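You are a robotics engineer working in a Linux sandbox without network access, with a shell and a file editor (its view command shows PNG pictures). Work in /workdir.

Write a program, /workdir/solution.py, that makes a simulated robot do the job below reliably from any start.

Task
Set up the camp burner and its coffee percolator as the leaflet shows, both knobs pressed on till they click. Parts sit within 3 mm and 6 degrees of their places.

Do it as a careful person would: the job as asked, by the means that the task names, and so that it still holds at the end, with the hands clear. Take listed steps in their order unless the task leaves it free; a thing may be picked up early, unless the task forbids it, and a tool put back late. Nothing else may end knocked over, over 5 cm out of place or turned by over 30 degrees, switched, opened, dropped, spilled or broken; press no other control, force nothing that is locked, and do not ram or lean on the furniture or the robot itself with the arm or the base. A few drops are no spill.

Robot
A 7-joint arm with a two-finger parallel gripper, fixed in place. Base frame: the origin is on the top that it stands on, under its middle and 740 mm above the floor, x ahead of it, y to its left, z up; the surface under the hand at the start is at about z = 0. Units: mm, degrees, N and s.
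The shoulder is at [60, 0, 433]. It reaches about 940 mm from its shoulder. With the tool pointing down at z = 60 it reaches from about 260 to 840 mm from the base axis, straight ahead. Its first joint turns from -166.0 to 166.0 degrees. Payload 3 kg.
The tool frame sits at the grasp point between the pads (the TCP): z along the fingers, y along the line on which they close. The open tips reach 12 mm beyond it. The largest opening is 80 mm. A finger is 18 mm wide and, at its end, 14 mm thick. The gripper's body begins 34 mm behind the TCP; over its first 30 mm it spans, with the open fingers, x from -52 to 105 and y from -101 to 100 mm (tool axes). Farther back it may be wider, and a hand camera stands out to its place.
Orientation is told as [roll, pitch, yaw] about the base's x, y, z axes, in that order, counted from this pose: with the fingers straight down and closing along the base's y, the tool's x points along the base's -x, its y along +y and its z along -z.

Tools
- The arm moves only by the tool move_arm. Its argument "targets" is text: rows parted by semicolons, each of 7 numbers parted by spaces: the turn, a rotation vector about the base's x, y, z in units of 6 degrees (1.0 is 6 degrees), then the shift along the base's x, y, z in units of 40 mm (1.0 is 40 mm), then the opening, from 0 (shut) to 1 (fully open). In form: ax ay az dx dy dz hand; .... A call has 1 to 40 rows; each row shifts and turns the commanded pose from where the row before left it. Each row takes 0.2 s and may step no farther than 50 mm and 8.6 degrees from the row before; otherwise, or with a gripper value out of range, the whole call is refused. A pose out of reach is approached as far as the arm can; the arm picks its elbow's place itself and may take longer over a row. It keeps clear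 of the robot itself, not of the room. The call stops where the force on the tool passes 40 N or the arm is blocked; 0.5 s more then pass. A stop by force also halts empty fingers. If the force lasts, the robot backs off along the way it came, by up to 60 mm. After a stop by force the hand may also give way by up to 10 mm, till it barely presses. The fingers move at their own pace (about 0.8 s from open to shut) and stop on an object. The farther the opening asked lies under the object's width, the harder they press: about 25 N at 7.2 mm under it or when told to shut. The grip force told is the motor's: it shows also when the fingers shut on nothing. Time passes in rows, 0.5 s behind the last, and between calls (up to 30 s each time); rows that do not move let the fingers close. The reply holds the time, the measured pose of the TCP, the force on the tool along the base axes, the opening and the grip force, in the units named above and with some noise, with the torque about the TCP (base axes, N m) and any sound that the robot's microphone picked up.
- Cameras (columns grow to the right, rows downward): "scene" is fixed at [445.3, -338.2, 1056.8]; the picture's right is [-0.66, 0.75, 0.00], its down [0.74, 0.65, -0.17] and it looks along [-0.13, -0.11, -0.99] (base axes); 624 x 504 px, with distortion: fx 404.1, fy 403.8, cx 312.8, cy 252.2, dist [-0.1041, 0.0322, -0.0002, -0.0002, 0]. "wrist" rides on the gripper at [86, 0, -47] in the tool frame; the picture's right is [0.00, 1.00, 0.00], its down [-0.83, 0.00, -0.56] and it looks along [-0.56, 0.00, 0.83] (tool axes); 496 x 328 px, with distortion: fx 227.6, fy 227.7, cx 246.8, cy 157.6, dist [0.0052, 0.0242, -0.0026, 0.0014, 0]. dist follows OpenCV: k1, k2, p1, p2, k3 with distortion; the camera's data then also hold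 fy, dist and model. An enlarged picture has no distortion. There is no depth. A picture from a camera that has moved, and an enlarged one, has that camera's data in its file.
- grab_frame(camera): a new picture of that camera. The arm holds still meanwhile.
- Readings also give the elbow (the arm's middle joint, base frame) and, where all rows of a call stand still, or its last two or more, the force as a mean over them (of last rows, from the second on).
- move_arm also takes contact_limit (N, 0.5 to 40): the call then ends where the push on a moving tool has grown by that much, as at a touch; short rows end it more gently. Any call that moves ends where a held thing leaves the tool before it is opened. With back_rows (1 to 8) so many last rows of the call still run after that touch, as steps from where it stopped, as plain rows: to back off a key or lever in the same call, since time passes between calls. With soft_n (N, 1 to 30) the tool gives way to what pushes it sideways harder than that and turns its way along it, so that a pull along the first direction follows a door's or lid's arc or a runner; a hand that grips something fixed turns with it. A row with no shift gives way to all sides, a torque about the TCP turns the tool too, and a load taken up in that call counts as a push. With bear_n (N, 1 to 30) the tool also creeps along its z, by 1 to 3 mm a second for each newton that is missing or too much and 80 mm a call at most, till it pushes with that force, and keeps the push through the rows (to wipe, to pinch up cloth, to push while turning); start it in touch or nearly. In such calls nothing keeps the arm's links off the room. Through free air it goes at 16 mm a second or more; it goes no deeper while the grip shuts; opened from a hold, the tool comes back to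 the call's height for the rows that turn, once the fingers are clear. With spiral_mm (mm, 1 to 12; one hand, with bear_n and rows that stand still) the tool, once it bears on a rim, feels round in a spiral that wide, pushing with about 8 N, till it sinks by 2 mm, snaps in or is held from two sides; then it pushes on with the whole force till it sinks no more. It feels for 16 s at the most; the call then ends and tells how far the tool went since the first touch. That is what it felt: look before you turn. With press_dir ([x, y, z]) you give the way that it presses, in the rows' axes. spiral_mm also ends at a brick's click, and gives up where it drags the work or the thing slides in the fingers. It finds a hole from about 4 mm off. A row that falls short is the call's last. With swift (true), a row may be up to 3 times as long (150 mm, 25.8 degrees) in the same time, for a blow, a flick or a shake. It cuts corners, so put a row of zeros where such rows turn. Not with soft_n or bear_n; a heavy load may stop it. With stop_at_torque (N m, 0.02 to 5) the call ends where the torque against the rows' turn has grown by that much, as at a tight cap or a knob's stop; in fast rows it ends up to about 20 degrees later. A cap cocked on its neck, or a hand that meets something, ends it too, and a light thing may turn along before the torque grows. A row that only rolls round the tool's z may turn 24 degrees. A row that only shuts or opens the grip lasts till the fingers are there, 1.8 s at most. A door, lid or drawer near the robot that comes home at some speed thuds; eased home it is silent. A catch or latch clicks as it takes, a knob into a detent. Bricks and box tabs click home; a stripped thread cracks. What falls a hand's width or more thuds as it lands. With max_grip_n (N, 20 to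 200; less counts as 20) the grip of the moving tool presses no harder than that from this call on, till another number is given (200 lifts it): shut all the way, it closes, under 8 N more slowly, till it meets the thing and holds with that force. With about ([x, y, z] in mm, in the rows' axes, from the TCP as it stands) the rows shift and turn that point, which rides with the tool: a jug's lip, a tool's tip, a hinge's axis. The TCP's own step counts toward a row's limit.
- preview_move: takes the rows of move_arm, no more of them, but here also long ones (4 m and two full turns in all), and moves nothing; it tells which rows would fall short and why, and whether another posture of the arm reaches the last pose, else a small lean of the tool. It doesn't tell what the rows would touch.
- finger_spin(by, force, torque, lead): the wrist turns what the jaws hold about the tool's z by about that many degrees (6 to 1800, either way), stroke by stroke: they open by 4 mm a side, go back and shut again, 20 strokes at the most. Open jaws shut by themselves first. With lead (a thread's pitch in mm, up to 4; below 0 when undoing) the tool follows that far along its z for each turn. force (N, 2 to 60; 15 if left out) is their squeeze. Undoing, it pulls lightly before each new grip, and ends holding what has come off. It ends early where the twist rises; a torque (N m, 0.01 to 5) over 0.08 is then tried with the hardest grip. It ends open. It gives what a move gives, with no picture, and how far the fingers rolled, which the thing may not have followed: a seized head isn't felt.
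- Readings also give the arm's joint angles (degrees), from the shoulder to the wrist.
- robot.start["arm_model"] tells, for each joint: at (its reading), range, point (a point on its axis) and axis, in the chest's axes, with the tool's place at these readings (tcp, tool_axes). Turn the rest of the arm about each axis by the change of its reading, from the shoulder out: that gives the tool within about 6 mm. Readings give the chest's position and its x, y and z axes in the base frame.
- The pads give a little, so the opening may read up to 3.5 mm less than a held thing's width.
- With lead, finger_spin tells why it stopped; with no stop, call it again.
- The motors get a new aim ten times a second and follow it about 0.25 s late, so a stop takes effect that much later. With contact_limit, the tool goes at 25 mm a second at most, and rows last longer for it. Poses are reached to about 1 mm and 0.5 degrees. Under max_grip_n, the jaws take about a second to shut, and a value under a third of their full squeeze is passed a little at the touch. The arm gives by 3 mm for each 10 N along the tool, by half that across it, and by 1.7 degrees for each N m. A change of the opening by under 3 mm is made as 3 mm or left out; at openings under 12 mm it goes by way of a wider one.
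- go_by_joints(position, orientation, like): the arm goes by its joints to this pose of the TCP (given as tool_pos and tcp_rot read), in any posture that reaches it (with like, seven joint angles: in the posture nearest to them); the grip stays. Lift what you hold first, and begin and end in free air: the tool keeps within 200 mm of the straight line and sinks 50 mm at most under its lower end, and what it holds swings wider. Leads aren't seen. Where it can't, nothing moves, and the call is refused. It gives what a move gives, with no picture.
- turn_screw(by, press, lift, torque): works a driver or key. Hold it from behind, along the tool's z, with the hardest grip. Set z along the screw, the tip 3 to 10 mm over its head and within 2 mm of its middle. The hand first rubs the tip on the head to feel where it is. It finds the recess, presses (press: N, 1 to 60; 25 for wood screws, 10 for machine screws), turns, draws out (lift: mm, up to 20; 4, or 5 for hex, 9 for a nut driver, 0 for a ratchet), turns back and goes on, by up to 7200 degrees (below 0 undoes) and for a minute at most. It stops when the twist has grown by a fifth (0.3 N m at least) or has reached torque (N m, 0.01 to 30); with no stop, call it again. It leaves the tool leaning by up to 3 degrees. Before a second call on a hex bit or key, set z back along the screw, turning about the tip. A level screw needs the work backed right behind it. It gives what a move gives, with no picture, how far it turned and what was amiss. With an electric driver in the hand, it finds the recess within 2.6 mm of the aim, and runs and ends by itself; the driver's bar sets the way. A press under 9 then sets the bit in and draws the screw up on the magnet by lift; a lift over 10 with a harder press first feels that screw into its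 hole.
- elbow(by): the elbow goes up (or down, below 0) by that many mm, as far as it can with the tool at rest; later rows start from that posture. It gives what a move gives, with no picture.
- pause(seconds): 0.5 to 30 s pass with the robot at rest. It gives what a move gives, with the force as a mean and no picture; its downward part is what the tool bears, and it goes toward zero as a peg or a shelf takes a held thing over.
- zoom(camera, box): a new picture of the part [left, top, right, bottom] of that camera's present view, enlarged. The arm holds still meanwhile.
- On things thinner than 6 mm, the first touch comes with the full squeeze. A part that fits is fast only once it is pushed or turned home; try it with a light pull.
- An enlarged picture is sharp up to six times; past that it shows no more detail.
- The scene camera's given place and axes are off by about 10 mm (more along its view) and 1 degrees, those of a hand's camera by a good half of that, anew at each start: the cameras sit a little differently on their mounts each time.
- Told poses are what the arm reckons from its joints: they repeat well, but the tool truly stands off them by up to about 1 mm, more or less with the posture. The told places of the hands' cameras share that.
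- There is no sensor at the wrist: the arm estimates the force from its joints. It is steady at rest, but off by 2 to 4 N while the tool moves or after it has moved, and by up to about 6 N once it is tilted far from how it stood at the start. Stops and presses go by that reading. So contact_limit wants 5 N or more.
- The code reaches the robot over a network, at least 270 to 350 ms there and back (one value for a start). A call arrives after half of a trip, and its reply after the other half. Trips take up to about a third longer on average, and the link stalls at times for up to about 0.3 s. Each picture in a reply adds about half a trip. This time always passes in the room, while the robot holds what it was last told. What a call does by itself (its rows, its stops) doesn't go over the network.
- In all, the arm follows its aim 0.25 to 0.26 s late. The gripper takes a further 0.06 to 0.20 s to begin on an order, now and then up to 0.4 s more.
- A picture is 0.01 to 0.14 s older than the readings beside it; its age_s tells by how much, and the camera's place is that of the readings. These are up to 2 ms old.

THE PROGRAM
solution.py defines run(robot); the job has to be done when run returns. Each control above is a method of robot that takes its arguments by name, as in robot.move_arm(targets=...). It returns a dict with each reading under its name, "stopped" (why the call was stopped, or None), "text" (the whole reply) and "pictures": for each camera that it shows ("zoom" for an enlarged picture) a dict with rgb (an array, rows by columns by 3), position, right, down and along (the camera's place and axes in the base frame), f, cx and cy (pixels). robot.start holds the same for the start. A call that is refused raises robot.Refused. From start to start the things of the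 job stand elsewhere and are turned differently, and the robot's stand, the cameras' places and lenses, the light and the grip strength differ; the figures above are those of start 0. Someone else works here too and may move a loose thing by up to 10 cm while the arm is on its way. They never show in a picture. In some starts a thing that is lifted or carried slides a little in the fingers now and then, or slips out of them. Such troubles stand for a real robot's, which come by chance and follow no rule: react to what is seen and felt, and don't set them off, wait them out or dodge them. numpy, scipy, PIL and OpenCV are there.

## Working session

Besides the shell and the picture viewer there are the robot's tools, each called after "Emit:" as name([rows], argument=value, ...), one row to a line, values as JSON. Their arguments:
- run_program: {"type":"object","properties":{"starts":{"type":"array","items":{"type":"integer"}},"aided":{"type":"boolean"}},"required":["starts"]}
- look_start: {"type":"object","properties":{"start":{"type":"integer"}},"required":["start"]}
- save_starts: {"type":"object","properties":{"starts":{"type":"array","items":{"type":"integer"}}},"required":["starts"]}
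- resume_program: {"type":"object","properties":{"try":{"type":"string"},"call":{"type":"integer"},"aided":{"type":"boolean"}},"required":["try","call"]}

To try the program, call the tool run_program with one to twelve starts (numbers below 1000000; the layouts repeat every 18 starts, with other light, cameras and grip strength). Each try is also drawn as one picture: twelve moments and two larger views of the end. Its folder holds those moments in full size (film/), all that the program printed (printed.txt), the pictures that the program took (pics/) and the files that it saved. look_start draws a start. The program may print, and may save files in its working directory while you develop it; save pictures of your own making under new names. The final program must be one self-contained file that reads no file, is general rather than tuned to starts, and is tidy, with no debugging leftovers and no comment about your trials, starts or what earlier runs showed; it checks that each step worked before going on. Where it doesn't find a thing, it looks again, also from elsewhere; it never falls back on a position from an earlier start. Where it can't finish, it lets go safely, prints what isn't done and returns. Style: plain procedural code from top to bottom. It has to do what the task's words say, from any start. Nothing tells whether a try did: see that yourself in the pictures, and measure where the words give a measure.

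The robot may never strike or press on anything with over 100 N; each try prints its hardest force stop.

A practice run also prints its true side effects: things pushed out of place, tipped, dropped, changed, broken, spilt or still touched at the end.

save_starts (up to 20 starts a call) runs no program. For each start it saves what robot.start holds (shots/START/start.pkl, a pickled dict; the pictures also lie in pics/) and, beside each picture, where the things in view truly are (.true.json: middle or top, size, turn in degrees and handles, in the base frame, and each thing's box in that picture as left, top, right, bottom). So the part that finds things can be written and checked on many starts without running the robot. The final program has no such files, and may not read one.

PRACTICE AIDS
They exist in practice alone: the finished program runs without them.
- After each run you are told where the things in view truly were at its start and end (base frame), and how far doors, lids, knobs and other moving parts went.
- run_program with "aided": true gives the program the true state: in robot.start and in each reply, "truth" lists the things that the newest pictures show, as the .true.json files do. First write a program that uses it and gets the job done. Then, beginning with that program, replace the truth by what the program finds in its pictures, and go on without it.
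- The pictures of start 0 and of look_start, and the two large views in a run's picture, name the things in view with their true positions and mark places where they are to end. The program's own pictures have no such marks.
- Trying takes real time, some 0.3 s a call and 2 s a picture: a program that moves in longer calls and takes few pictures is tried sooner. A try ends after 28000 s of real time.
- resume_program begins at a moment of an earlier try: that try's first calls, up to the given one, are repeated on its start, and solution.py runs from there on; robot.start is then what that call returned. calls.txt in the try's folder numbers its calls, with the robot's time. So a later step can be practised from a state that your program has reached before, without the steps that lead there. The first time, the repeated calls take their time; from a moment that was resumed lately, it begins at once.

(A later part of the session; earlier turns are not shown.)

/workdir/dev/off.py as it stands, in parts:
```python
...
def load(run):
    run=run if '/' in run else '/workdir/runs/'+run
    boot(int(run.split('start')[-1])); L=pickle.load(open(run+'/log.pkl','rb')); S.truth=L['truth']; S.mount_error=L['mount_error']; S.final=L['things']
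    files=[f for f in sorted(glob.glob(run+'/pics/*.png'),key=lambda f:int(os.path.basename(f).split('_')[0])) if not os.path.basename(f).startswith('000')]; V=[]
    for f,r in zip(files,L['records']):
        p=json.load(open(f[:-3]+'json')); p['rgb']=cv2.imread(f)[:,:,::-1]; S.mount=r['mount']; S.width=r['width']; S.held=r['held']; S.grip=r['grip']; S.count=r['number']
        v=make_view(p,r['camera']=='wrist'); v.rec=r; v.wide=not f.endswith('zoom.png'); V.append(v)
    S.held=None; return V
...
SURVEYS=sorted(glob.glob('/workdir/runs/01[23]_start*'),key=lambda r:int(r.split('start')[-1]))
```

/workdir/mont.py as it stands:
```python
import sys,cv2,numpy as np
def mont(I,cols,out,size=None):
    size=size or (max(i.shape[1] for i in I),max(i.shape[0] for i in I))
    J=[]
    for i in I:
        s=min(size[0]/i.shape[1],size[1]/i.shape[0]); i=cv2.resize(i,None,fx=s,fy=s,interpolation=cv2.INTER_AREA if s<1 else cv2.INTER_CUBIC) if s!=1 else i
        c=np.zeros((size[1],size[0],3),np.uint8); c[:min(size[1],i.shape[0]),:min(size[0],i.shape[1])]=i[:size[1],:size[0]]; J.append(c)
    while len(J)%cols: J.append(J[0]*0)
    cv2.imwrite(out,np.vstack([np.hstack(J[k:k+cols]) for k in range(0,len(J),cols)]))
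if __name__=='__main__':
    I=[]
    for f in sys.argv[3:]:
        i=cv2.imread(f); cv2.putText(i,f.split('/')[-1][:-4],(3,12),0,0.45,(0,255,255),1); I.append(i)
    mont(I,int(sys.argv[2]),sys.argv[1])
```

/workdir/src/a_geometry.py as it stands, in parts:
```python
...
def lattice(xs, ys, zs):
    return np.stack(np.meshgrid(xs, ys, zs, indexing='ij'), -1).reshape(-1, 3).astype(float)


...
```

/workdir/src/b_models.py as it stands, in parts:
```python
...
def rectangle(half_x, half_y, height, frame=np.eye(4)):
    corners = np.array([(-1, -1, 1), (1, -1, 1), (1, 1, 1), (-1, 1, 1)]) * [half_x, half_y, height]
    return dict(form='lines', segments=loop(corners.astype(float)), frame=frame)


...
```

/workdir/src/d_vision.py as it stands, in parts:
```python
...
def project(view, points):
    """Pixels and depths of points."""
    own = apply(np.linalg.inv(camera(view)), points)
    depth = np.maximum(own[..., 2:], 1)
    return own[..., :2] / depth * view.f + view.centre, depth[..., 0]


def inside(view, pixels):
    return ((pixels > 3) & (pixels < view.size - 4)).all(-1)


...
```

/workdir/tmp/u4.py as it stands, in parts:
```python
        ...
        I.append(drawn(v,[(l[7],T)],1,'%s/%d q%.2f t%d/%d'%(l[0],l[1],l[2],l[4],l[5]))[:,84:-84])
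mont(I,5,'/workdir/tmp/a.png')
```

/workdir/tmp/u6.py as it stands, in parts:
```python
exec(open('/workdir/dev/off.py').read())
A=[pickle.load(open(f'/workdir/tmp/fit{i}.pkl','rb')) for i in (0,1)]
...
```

```bash
cd /workdir; cat > tmp/u7.py <<'E'
exec(open('/workdir/dev/off.py').read())
I=[]
for run in SURVEYS[:12]:
    V=load(run); v=[v for v in V if v.wide and v.on_hand][-1]; sc=[v for v in V if not v.on_hand][0]
    X=lattice(np.arange(-150,300,1.5),np.arange(-300,300,1.5),[100]).reshape(300,400,3)
    uv=project(v,X)[0].astype('f4'); im=cv2.remap(np.ascontiguousarray(v.rgb[:,:,::-1]),uv,None,cv2.INTER_LINEAR)
    uv2=project(sc,X)[0].astype('f4'); im2=cv2.remap(np.ascontiguousarray(sc.rgb[:,:,::-1]),uv2,None,cv2.INTER_LINEAR)
    m=inside(v,uv); im[~m]=im2[~m]; im=(255*(im/255)**0.6).astype('u1')
    cv2.rectangle(im,(100,-5),(333,200),(0,255,0),1); cv2.putText(im,run[-2:],(3,16),0,.6,(255,0,255),2); I.append(im)
mont(I,4,'/workdir/tmp/a.png')
E
python3 tmp/u7.py
```

```text
(no output)
```

View /workdir/tmp/a.png

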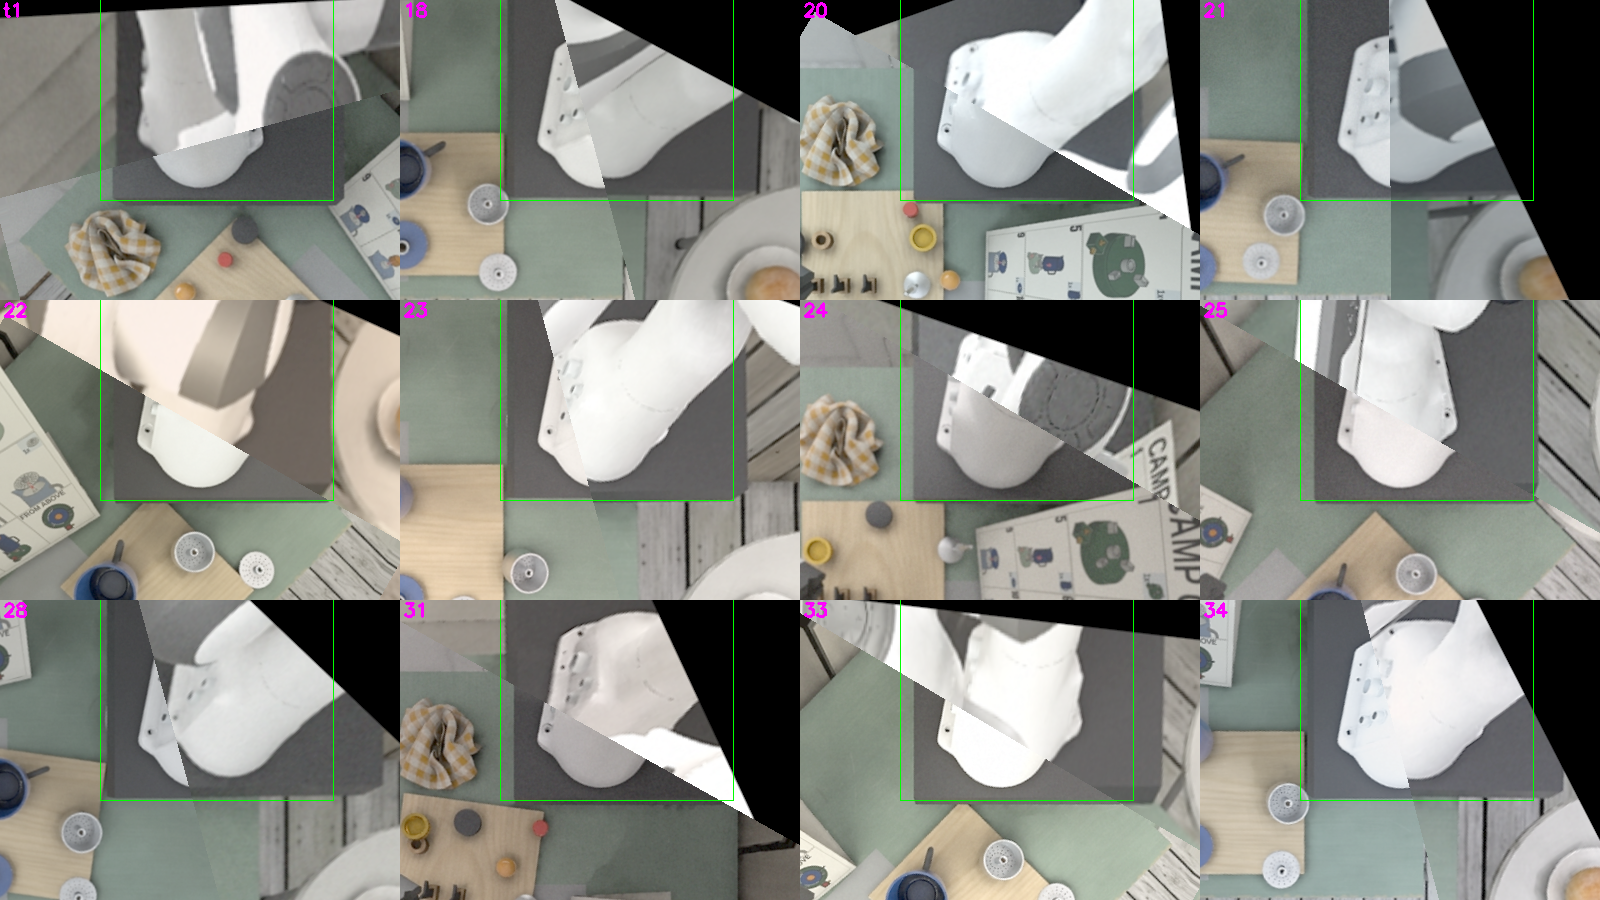

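```bash
cd /workdir && ls && wc -l src/* dev/*
```

```text
build.py
dev
mont.py
pics
runs
shots
solution.py
src
start0
tmp
tools_sum.py
   87 src/a_geometry.py
  161 src/b_models.py
  237 src/c_arm.py
  211 src/d_vision.py
   63 src/e_find.py
  207 src/f_job.py
   37 dev/base0.py
   62 dev/dims.py
   26 dev/exp1.py
   24 dev/exp2.py
   17 dev/exp3.py
   33 dev/exp4.py
   39 dev/exp5.py
   31 dev/hooks.py
   38 dev/job1.py
   32 dev/kin0.py
   23 dev/off.py
   21 dev/survey1.py
    6 dev/truths.py
   90 dev/vis0.py
 1445 total
```

```bash
cd /workdir && cat src/a_geometry.py src/b_models.py
```

```text
"""Sets up the camp burner and its percolator.

Every thing is found by matching the edges of its shape in the hand camera's pictures.
Poses are 4 x 4 matrices in mm; a part's frame has its origin in the middle of its foot.
"""
from types import SimpleNamespace

import cv2
import numpy as np
from scipy.optimize import least_squares
from scipy.spatial import cKDTree
from scipy.spatial.transform import Rotation

S = SimpleNamespace()


# ---------------------------------------------------------------- geometry

def turn(x=0.0, y=0.0, z=0.0):
    pose = np.eye(4)
    pose[:3, :3] = Rotation.from_rotvec(np.radians([x, y, z])).as_matrix()
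    return pose


def shift(x=0.0, y=0.0, z=0.0):
    pose = np.eye(4)
    pose[:3, 3] = x, y, z
    return pose


def apply(pose, points):
    return np.asarray(points) @ pose[:3, :3].T + pose[:3, 3]


def unit(vectors):
    return vectors / np.maximum(np.linalg.norm(vectors, axis=-1, keepdims=True), 1e-9)


def moved(pose, step):
    """The pose shifted by step[:3] and turned about its own origin by step[3:] (degrees)."""
    result = turn(*step[3:]) @ pose
    result[:3, 3] = pose[:3, 3] + step[:3]
    return result


def difference(start, end):
    """The step for which moved(start, step) is end; also for stacks of poses."""
    spin = Rotation.from_matrix(end[..., :3, :3] @ np.swapaxes(start[..., :3, :3], -1, -2))
    return np.concatenate([end[..., :3, 3] - start[..., :3, 3], np.degrees(spin.as_rotvec())], -1)


def distance(start, end):
    return np.linalg.norm(end[..., :3, 3] - start[..., :3, 3], axis=-1)


def tilt(pose):
    return np.degrees(np.arccos(np.clip(pose[..., 2, 2], -1, 1)))


def heading(pose):
    return np.degrees(np.arctan2(pose[1, 0] - pose[0, 1], pose[0, 0] + pose[1, 1]))


def upright(pose):
    return shift(*pose[:3, 3]) @ turn(z=heading(pose))


def lattice(xs, ys, zs):
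    return np.stack(np.meshgrid(xs, ys, zs, indexing='ij'), -1).reshape(-1, 3).astype(float)


def spaced(start, end, spacing):
    """Evenly spread points along a segment, without its ends."""
    count = int(np.linalg.norm(end - start) / spacing + 0.63)
    return start + (np.arange(count)[:, None] + 0.5) / max(count, 1) * (end - start)


def circle(radius, height, spacing):
    angles = np.linspace(0, 2 * np.pi, max(8, int(2 * np.pi * radius / spacing)), endpoint=False)
    return np.stack([radius * np.cos(angles), radius * np.sin(angles), np.full(len(angles), height)], 1)


def loop(corners):
    return list(zip(corners, np.roll(corners, -1, 0)))


DOWN = turn(y=180)


# ---------------------------------------------------------------- the shapes of the things

def stencil(polygon):
    """A polygon as a mask of quarter millimetres, shrunk by one of them."""
    low = polygon.min(0) - 1
    mask = np.zeros(np.ceil((polygon.max(0) + 1 - low) * 4).astype(int)[::-1], np.uint8)
    cv2.fillPoly(mask, [np.round((polygon - low) * 64).astype(np.int32)], 1, shift=4)
    return low, cv2.erode(mask, np.ones((3, 3), np.uint8)) > 0


def covers(solid, across, up):
    low, mask = solid['stencil']
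    column = np.clip((across - low[0]) * 4 + 0.5, 0, mask.shape[1] - 1).astype(np.int32)
    row = np.clip((up - low[1]) * 4 + 0.5, 0, mask.shape[0] - 1).astype(np.int32)
    return mask[row, column]


def turned(profile, rims=(), walls=(), frame=np.eye(4)):
    """A round solid from (radius, height) pairs; rims numbers its sharp corners, walls the faces that outline it."""
    profile = np.array(profile, float)
    filled = np.where([True, False] & (profile == 0), -1, profile)
    return dict(form='turned', corners=profile, rims=rims, walls=walls, frame=frame, stencil=stencil(filled))


def slab(polygon, half, frame=np.eye(4), drawn=True):
    """A flat solid from (x, z) corners that reaches half its thickness to either side."""
    polygon = np.array(polygon, float)
    front, back = np.insert(polygon, 1, half, 1), np.insert(polygon, 1, -half, 1)
    segments = loop(front) + loop(back) + list(zip(front, back)) if drawn else []
    return dict(form='slab', corners=polygon, half=half, segments=segments, frame=frame, stencil=stencil(polygon))


def block(x0, x1, half, z0, z1, frame=np.eye(4), drawn=False):
    return slab([(x0, z0), (x1, z0), (x1, z1), (x0, z1)], half, frame, drawn)


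def rectangle(half_x, half_y, height, frame=np.eye(4)):
    corners = np.array([(-1, -1, 1), (1, -1, 1), (1, 1, 1), (-1, 1, 1)]) * [half_x, half_y, height]
    return dict(form='lines', segments=loop(corners.astype(float)), frame=frame)


SLOTS = [turn(z=angle) @ shift(x=51) for angle in (90, 210, 330)]
VALVE = shift(y=-90)
SHEET = turn(x=60) @ shift(y=150)
SHAPES = {
    'burner': [
        turned([(0, 0), (72, 0), (72, 18), (66, 32), (0, 32)]),
        turned([(14, 32), (14, 48), (10.75, 48), (9.45, 46.5), (9.45, 32)], (1, 2, 3)),
        turned([(0, 24), (7, 24), (7, 26), (2.5, 26), (2.5, 36), (0, 36)], (2,), (3,), VALVE),
        block(-16, 16, 19, 0, 24, shift(y=-89)),
        *[block(-12, 12, 6.5, 32, 48, slot) for slot in SLOTS],
        *[rectangle(*half, 48, slot) for slot in SLOTS for half in ((12, 6.5), (9.85, 3.85))]],
    'gas knob': [turned([(0, 0), (14, 0), (14, 14), (12, 16), (0, 16)], (1, 2, 3), (1,))],
    'burner head': [turned([(0, 0), (9, 0), (9, 16), (24, 16), (24, 26), (18.4, 26), (16.9, 24.3), (16.9, 19),
                            (0, 19)], (3, 4, 5, 6, 7), (3,))],
    'burner cap': [turned([(0, 0), (16, 0), (16, 6), (25, 6), (25, 13.7), (22, 16), (0, 16)], (3,), (3, 4))],
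    'support': [slab([(-8, 0), (8, 0), (8, 54), (3, 54), (-1.5, 44), (-23, 44), (-23, 39), (-8, 30)], 2)],
    'pot': [
        turned([(0, 0), (47.6, 0), (43, 120), (41.2, 120), (40, 118.5), (44.6, 3), (31, 3), (31, 10), (28.2, 10),
                (25.7, 7), (25.7, 3), (0, 3)], (1, 2, 3), (1,)),
        slab([(43, 109), (76, 109), (84, 101), (82, 48), (46, 33), (46, 44), (72, 55), (73, 99), (43, 99)], 5),
        slab([(-43, 120), (-62, 120), (-45, 75)], 8, drawn=False)],
    'pump stem': [turned([(0, 0), (25, 0), (25, 3), (3.5, 13.5), (3.5, 67), (8, 67), (8, 70), (3.5, 70), (3.5, 119),
                          (2.5, 120), (0, 120)], (1, 2, 6, 9), (3, 7))],
    'basket': [turned([(3.9, 0), (35, 0), (35, 38), (32.4, 38), (32.4, 2), (7, 2), (7, 36), (5.2, 36), (3.9, 34.7)],
                      (1, 2, 3, 6, 7), (1, 5))],
    'spreader plate': [turned([(3.9, 0), (35, 0), (35, 2.5), (8.5, 2.5), (8.5, 12), (5.4, 12), (3.9, 10.5)],
                              (1, 2, 3, 4, 5), (3,))],
    'lid': [turned([(0, 0), (39, 0), (39, 6), (45, 6), (45, 8.5), (12, 10), (12, 22), (9.8, 22), (8.5, 20.5),
                    (8.5, 10), (0, 10)], (3, 4, 6, 7), (5,))],
    'lid knob': [turned([(0, 0), (17.7, 0), (17.5, 8), (16.7, 15), (15, 20), (12, 23.5), (7, 25.5), (0, 26)],
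                        (1,), (1, 2, 3, 4, 5))],
    'holder': [block(-13, 13, 7, 0, 15)],
    'leaflet': [
        slab([(-150, 0), (150, 0), (0, -130)], 210, SHEET @ turn(z=90), drawn=False),
        rectangle(210, 150, 0, SHEET)],
}


def surface(solids, spacing):
    """Points spread over the faces of solids."""
    points = []
    for solid in solids:
        if solid['form'] == 'lines':
            continue
        rim = np.vstack([solid['corners']] + [spaced(a, b, spacing) for a, b in loop(solid['corners'])])
        if solid['form'] == 'turned':
            own = np.vstack([circle(radius, height, spacing) for radius, height in rim])
        else:
            half, low, high = solid['half'], rim.min(0), rim.max(0)
            faces = lattice(np.arange(low[0], high[0], spacing), [-half, half], np.arange(low[1], high[1], spacing))
            own = np.vstack([faces[covers(solid, faces[:, 0], faces[:, 2])]]
                            + [np.insert(rim, 1, y, 1) for y in np.linspace(-half, half, int(2 * half / spacing) + 2)])
        points.append(apply(solid['frame'], own))
    return np.vstack(points)


def outline(solids, eye, spacing):
    """Points and directions of the edges that solids may show to an eye."""
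    points, directions = [], []
    for solid in solids:
        segments, pieces = list(solid.get('segments', [])), []
        if solid['form'] == 'turned':
            x, y, z = own_eye = apply(np.linalg.inv(solid['frame']), eye)
            for index in {wall + end for wall in solid['walls'] for end in (0, 1)} - set(solid['rims']):
                ring = circle(*solid['corners'][index], spacing)
                sight = own_eye - ring
                outward = (sight * unit(ring * [1, 1, 0])).sum(1)
                below, above = (rise * outward - run * sight[:, 2] > 0
                                for run, rise in np.diff(solid['corners'][index - 1:index + 2], axis=0))
                pieces.append((ring[below != above], unit(np.cross([0, 0, 1], ring[below != above]))))
            for index in solid['rims']:
                ring = circle(*solid['corners'][index], spacing)
                pieces.append((ring, unit(np.cross([0, 0, 1], ring))))
            for index in solid['walls']:
                (r0, z0), (r1, z1) = solid['corners'][index:index + 2]
                cosine = (r0 + (r1 - r0) * (z - z0) / (z1 - z0)) / max(np.hypot(x, y), 1e-9)
                for angle in np.arctan2(y, x) + np.array([1, -1]) * np.arccos(cosine) if abs(cosine) < 1 else []:
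                    c, s = np.cos(angle), np.sin(angle)
                    segments.append(np.array([[r0 * c, r0 * s, z0], [r1 * c, r1 * s, z1]]))
        for start, end in segments:
            line = spaced(start, end, spacing)
            pieces.append((line, np.tile(unit(end - start), (len(line), 1))))
        for own, along in pieces:
            points.append(apply(solid['frame'], own))
            directions.append(along @ solid['frame'][:3, :3].T)
    return np.vstack(points), np.vstack(directions)


RAY = np.concatenate([np.arange(0.3, 6, 0.45), np.arange(6, 40, 1.0), np.arange(40, 260, 2.0)]).astype(np.float32)


def hidden(solids, pose, points, eye):
    """Which points the solids, standing at a pose, hide from an eye."""
    rays = unit(eye - points)
    result = np.zeros(len(points), bool)
    for solid in solids:
        if solid['form'] == 'lines':
            continue
        inverse = np.linalg.inv(pose @ solid['frame'])
        starts, ways = apply(inverse, points), rays @ inverse[:3, :3].T
        ahead = np.maximum(-(starts * ways).sum(1, keepdims=True), 0)
        size = np.hypot(np.linalg.norm(solid['corners'], axis=1).max(), solid.get('half', 0))
        near = np.flatnonzero((np.linalg.norm(starts + ahead * ways, axis=1) < size) & ~result)
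        starts = starts + np.maximum(ahead - size, 0) * ways
        x, y, z = [starts[near, i, None].astype(np.float32) + ways[near, i, None].astype(np.float32) * RAY
                   for i in range(3)]
        if solid['form'] == 'turned':
            result[near] = covers(solid, np.hypot(x, y), z).any(1)
        else:
            result[near] = (covers(solid, x, z) & (np.abs(y) < solid['half'] - 0.2)).any(1)
    return result


def kind(name):
    return name.rstrip(' 0123456789')


SKINS = {name: surface(solids, 12 if name == 'leaflet' else 6) for name, solids in SHAPES.items()}
```

```bash
cd /workdir && cat src/c_arm.py
```

```text
# ---------------------------------------------------------------- the arm's reach and room

# Boxes round the hand in the tool's axes: x from, x to, half width, z from, z to.
HAND = [(-21, 21, 101, -110, -34), (-52, -20, 15, -84, -45), (20, 113, 14, -110, -60), (80, 105, 14, -60, -48),
        (-35, 35, 88, -152, -110), (-46, 46, 46, -260, -110)]
# Boxes round a finger: half its breadth, its thickness from the pad outward, z from, z to.
FINGER = [(9, 14.5, -5.5, 12), (10, 20, -14, -5.5), (10.5, 24.5, -34, -14)]
BOARD = 8.0
ROOMY = 30.0


def read_arm(start):
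    model, chest = start['arm_model'], np.array(start['chest position'])
    S.rest, S.limits = np.radians(model['at']), np.radians(model['range'])
    S.pivots, S.axes = np.array(model['point']) + chest, unit(np.array(model['axis']))
    S.rest_tool = shift(*(model['tcp'] + chest))
    S.rest_tool[:3, :3] = Rotation.from_matrix(np.array(model['tool_axes']).T).as_matrix()
    S.base = S.pivots[0] * [1, 1, 0]
    column = turned([(0, 100), (76, 100), (72, 160), (60, 240), (70, 380), (70, 480), (0, 480)], frame=shift(*S.base))
    S.body = surface([column, block(-100, 60, 95, 100, 150)], 12)
    S.stand = surface([block(-200, 150, 175, 75, 100, shift(y=25))], 12)


def forward(joints):
    """Tool poses, joint places and joint axes for rows of joint angles."""
    chain = np.tile(np.eye(4), (len(joints), 1, 1))
    link = chain.copy()
    places, axes = [], []
    for angles, pivot, axis in zip((joints - S.rest).T, S.pivots, S.axes):
        places.append(chain[:, :3, :3] @ pivot + chain[:, :3, 3])
        axes.append(chain[:, :3, :3] @ axis)
        link[:, :3, :3] = Rotation.from_rotvec(np.outer(angles, axis)).as_matrix()
        link[:, :3, 3] = pivot - link[:, :3, :3] @ pivot
        chain = chain @ link
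    return chain @ S.rest_tool, np.stack(places, 1), np.stack(axes, 1)


def solve(tools, joints=None):
    """Joint angles for tool poses, elbow up or near the given ones, and by how many mm they miss."""
    low, high = S.limits[:, 0] + 0.05, S.limits[:, 1] - 0.05
    low[3] = 0.66
    if joints is None:
        joints = np.tile([0, 0.5, 0, 2.1, 0, 0.55, 0], (len(tools), 1))
        joints[:, 0] = np.arctan2(tools[:, 1, 3] - S.base[1], tools[:, 0, 3] - S.base[0])
        middle = S.limits[6].mean()
        spin = joints[:, 0] - np.arctan2(-tools[:, 0, 1], tools[:, 1, 1])
        joints[:, 6] = (spin - middle + np.pi) % (2 * np.pi) - np.pi + middle
    joints = np.clip(np.broadcast_to(joints, (len(tools), 7)), low, high)
    ease = np.array([1, 1, 0.5, 1, 0.6, 1, 1])
    for _ in range(30):
        reached, places, axes = forward(joints)
        error = difference(reached, tools) * np.repeat([1 / 300, np.pi / 180], 3)
        effect = np.concatenate([np.cross(axes, reached[:, None, :3, 3] - places) / 300, axes], 2) * ease[:, None]
        effort = np.linalg.solve(effect.transpose(0, 2, 1) @ effect + 1e-3 * np.eye(6), error[:, :, None])
        step = (effect @ effort)[:, :, 0] * ease
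        joints = np.clip(joints + step / np.maximum(1, np.abs(step).max(1, keepdims=True) / 0.3), low, high)
    return joints, 300 * np.linalg.norm(error, axis=1)


def strain(joints):
    """A cost for postures near the joints' limits or with a swung elbow."""
    spare = np.degrees(np.minimum(joints - S.limits[:, 0], S.limits[:, 1] - joints))
    spare[:, 3] = np.minimum(spare[:, 3], np.degrees(joints[:, 3]) - 36)
    return (np.clip(1 - spare / [15, 15, 15, 12, 15, 12, 25], 0, 1) ** 2).sum(1) * 3 + joints[:, 2] ** 2


def obstacles(without=()):
    """Points on everything that is known to stand in the room."""
    return np.vstack([S.body, S.stand] + [apply(pose, SKINS[kind(name)]) for name, pose in S.things.items()
                                          if name not in without])


def hand_room(tools, width, points):
    """The gap between the hand at each pose and the points."""
    boxes = [(x0, x1, -half, half, z0, z1) for x0, x1, half, z0, z1 in HAND]
    boxes += [(-half, half, width / 2, width / 2 + thick, z0, z1) for half, thick, z0, z1 in FINGER]
    room = np.full(len(tools), ROOMY)
    points = points.astype(np.float32)
    for index, tool in enumerate(tools.astype(np.float32)):
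        x, y, z = tool[:3, :3].T @ (points - tool[:3, 3]).T
        near = (x > -52 - ROOMY) & (x < 113 + ROOMY) & (np.abs(y) < 101 + ROOMY) & (z < 12 + ROOMY) & (z > -290)
        if near.any():
            own = np.stack([x[near], np.abs(y[near]), z[near]])
            limits = np.array(boxes, np.float32).reshape(-1, 3, 2, 1)
            outside = np.maximum(np.maximum(limits[:, :, 0] - own, own - limits[:, :, 1]), 0)
            room[index] = min(ROOMY, np.sqrt((outside ** 2).sum(1).min()))
    return room


def floor_room(tools):
    """The gap between the hand's body and the boards."""
    corners = np.vstack([lattice((x0, x1), (-half, half), (z0, z1)) for x0, x1, half, z0, z1 in HAND])
    return (tools[:, 2, :3] @ corners.T).min(1) + tools[:, 2, 3] - BOARD


def arm_room(joints):
    """The gap between the forearm and the things that stand high."""
    points = obstacles()[len(S.body):]
    points = points[points[:, 2] > 95]
    _, places, axes = forward(joints)
    elbow, wrist = places[:, 3], places[:, 5]
    balls = [wrist + share * (elbow - wrist) for share in (0, 0.2, 0.4, 0.6, 0.8, 1)]
    balls += [wrist + share * (elbow - wrist) + side * axes[:, 5] for share in (0, 0.2) for side in (-60, 60)]
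    return cKDTree(points).query(np.stack(balls, 1))[0].min(1) - 65


def load_room(tools, points):
    """The gap between the held part and the points or the boards."""
    skin = SKINS[kind(S.held)]
    radius, top = np.hypot(skin[:, 0], skin[:, 1]).max(), skin[:, 2].max()
    room = []
    for pose in tools @ S.grip:
        x, y, z = pose[:3, :3].T @ (points - pose[:3, 3]).T
        gap = np.maximum(np.hypot(x, y) - radius, np.maximum(-z, z - top)).min()
        room.append(min(gap, (skin @ pose[2, :3]).min() + pose[2, 3] - BOARD))
    return np.array(room)


def free_room(tools, joints):
    """The least gap round the arm, the hand and what it holds, in free air."""
    points = obstacles([S.held])
    gaps = [hand_room(tools, S.width, points), floor_room(tools), arm_room(joints), tools[:, 2, 3] - 15 - BOARD]
    return np.min(gaps + ([load_room(tools, points)] if S.held else []), 0)


# ---------------------------------------------------------------- moving

def take_readings(reply):
    S.tool = shift(*reply['tool_pos'])
    S.tool[:3, :3] = Rotation.from_euler('xyz', reply['tcp_rot'], degrees=True).as_matrix() @ DOWN[:3, :3]
    S.joints, S.width = np.radians(reply['joint angles']), reply['gripper_width']
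    S.force = np.array(reply['ft_force'])
    S.clicked = S.clicked or 'click' in reply['text']
    if reply['stopped'] or distance(S.tool, S.aim) > 12:
        S.aim = S.tool
    return not reply['stopped']


def as_rows(poses):
    steps = difference(np.array([S.aim, *poses[:-1]]), np.array(poses))
    return ';'.join(' '.join(f'{value:.5f}' for value in (*step[3:] / 6, *step[:3] / 40, S.opening / 80))
                    for step in steps)


def follow(poses, **options):
    """Runs one row to each pose; False if the arm was stopped."""
    for first in range(0, len(poses), 40):
        part = poses[first:first + 40]
        rows = as_rows(part)
        S.aim = part[-1]
        if not take_readings(S.robot.move_arm(targets=rows, **options)):
            return False
    return True


def line(start, end, pace):
    step = difference(start, end)
    count = int(max(np.linalg.norm(step[:3]), np.linalg.norm(step[3:]) * 4) / pace) + 1
    return [moved(start, step * (index + 1) / count) for index in range(count)]


def glide(goal, pace=8.0):
    """A short straight move, and a moment for the arm to come to rest."""
    return follow(line(S.aim, goal, pace) + [goal] * 2)


def feel(goal, limit=6.0, pace=3.0):
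    """A slow straight move that ends at a touch; False if it touched."""
    return follow(line(S.aim, goal, pace), contact_limit=limit)


def set_opening(width):
    S.opening = float(np.clip(width, 0, 80))
    return follow([S.aim])


def routes(goal):
    """Joint paths to a tool pose: the direct one, then over ever higher points."""
    ends = np.array([S.tool, goal])
    start, end = S.joints, solve(goal[None])[0][0]
    yield [start, end]
    outward = ends[:, :3, 3] * [1, 1, 0] - S.base
    to_easy_reach = unit(outward) * 470 - outward
    for level in np.arange(ends[:, 2, 3].min() + 25, ends[:, 2, 3].max() + 300, 30):
        for pull in (0, 0.35, 0.8):
            over = ends.copy()
            over[:, 2, 3] = np.maximum(over[:, 2, 3], level)
            over[:, :3, 3] += pull * to_easy_reach
            yield [start, *solve(over, np.array([start, end]))[0], end]


def plan_route(goal):
    """The lowest route that keeps its distance from everything, as poses one row apart; else None."""
    best, best_lack = None, 12.0
    for corners in routes(goal):
        joints = np.vstack([np.linspace(a, b, int(np.abs(b - a).max() / 0.02) + 2)
                            for a, b in zip(corners, corners[1:])])
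        tools = forward(joints)[0]
        steps = difference(tools[:-1], tools[1:])
        gone = np.cumsum([0, *np.maximum(np.linalg.norm(steps[:, :3], axis=1), 3 * np.linalg.norm(steps[:, 3:], axis=1))])
        marks = np.linspace(0, gone[-1], int(gone[-1] / 10) + 2)
        joints = np.stack([np.interp(marks, gone, column) for column in joints.T], 1)
        tools = forward(joints)[0]
        room = free_room(tools, joints)
        wanted = np.minimum(20, np.minimum(room[0] + 0.15 * marks, room[-1] + 0.15 * marks[::-1]))
        lack = np.max(np.where(room < 0.5 * wanted, 99, wanted - room))
        if lack < best_lack - 1:
            best, best_lack = (tools, room), lack
        if lack < 1:
            break
    if best is None:
        return None
    tools, room = best
    offsets = np.linspace(difference(tools[0], S.aim), difference(tools[-1], goal), len(tools))
    tools = [moved(tool, offset) for tool, offset in zip(tools, offsets)]
    poses, index = [], 0
    while index < len(tools) - 1:
        in_the_open = 1 < index < len(tools) - 4 and room[index:index + 4].min() > 18
        index += 2 if in_the_open else 1
        poses.append(tools[index])
    return poses + [goal] * 2


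def travel(goal):
    """Takes the hand through free air to a tool pose; False if it didn't get there."""
    for _ in range(2):
        poses = plan_route(goal)
        note('travel', goal[:3, 3].round(), poses and len(poses))  #dev
        if poses is None or not follow(poses):
            return False
        miss = difference(S.tool, goal)
        if np.abs(miss).max() < 2:
            return True
        S.aim = S.tool
    return False
```

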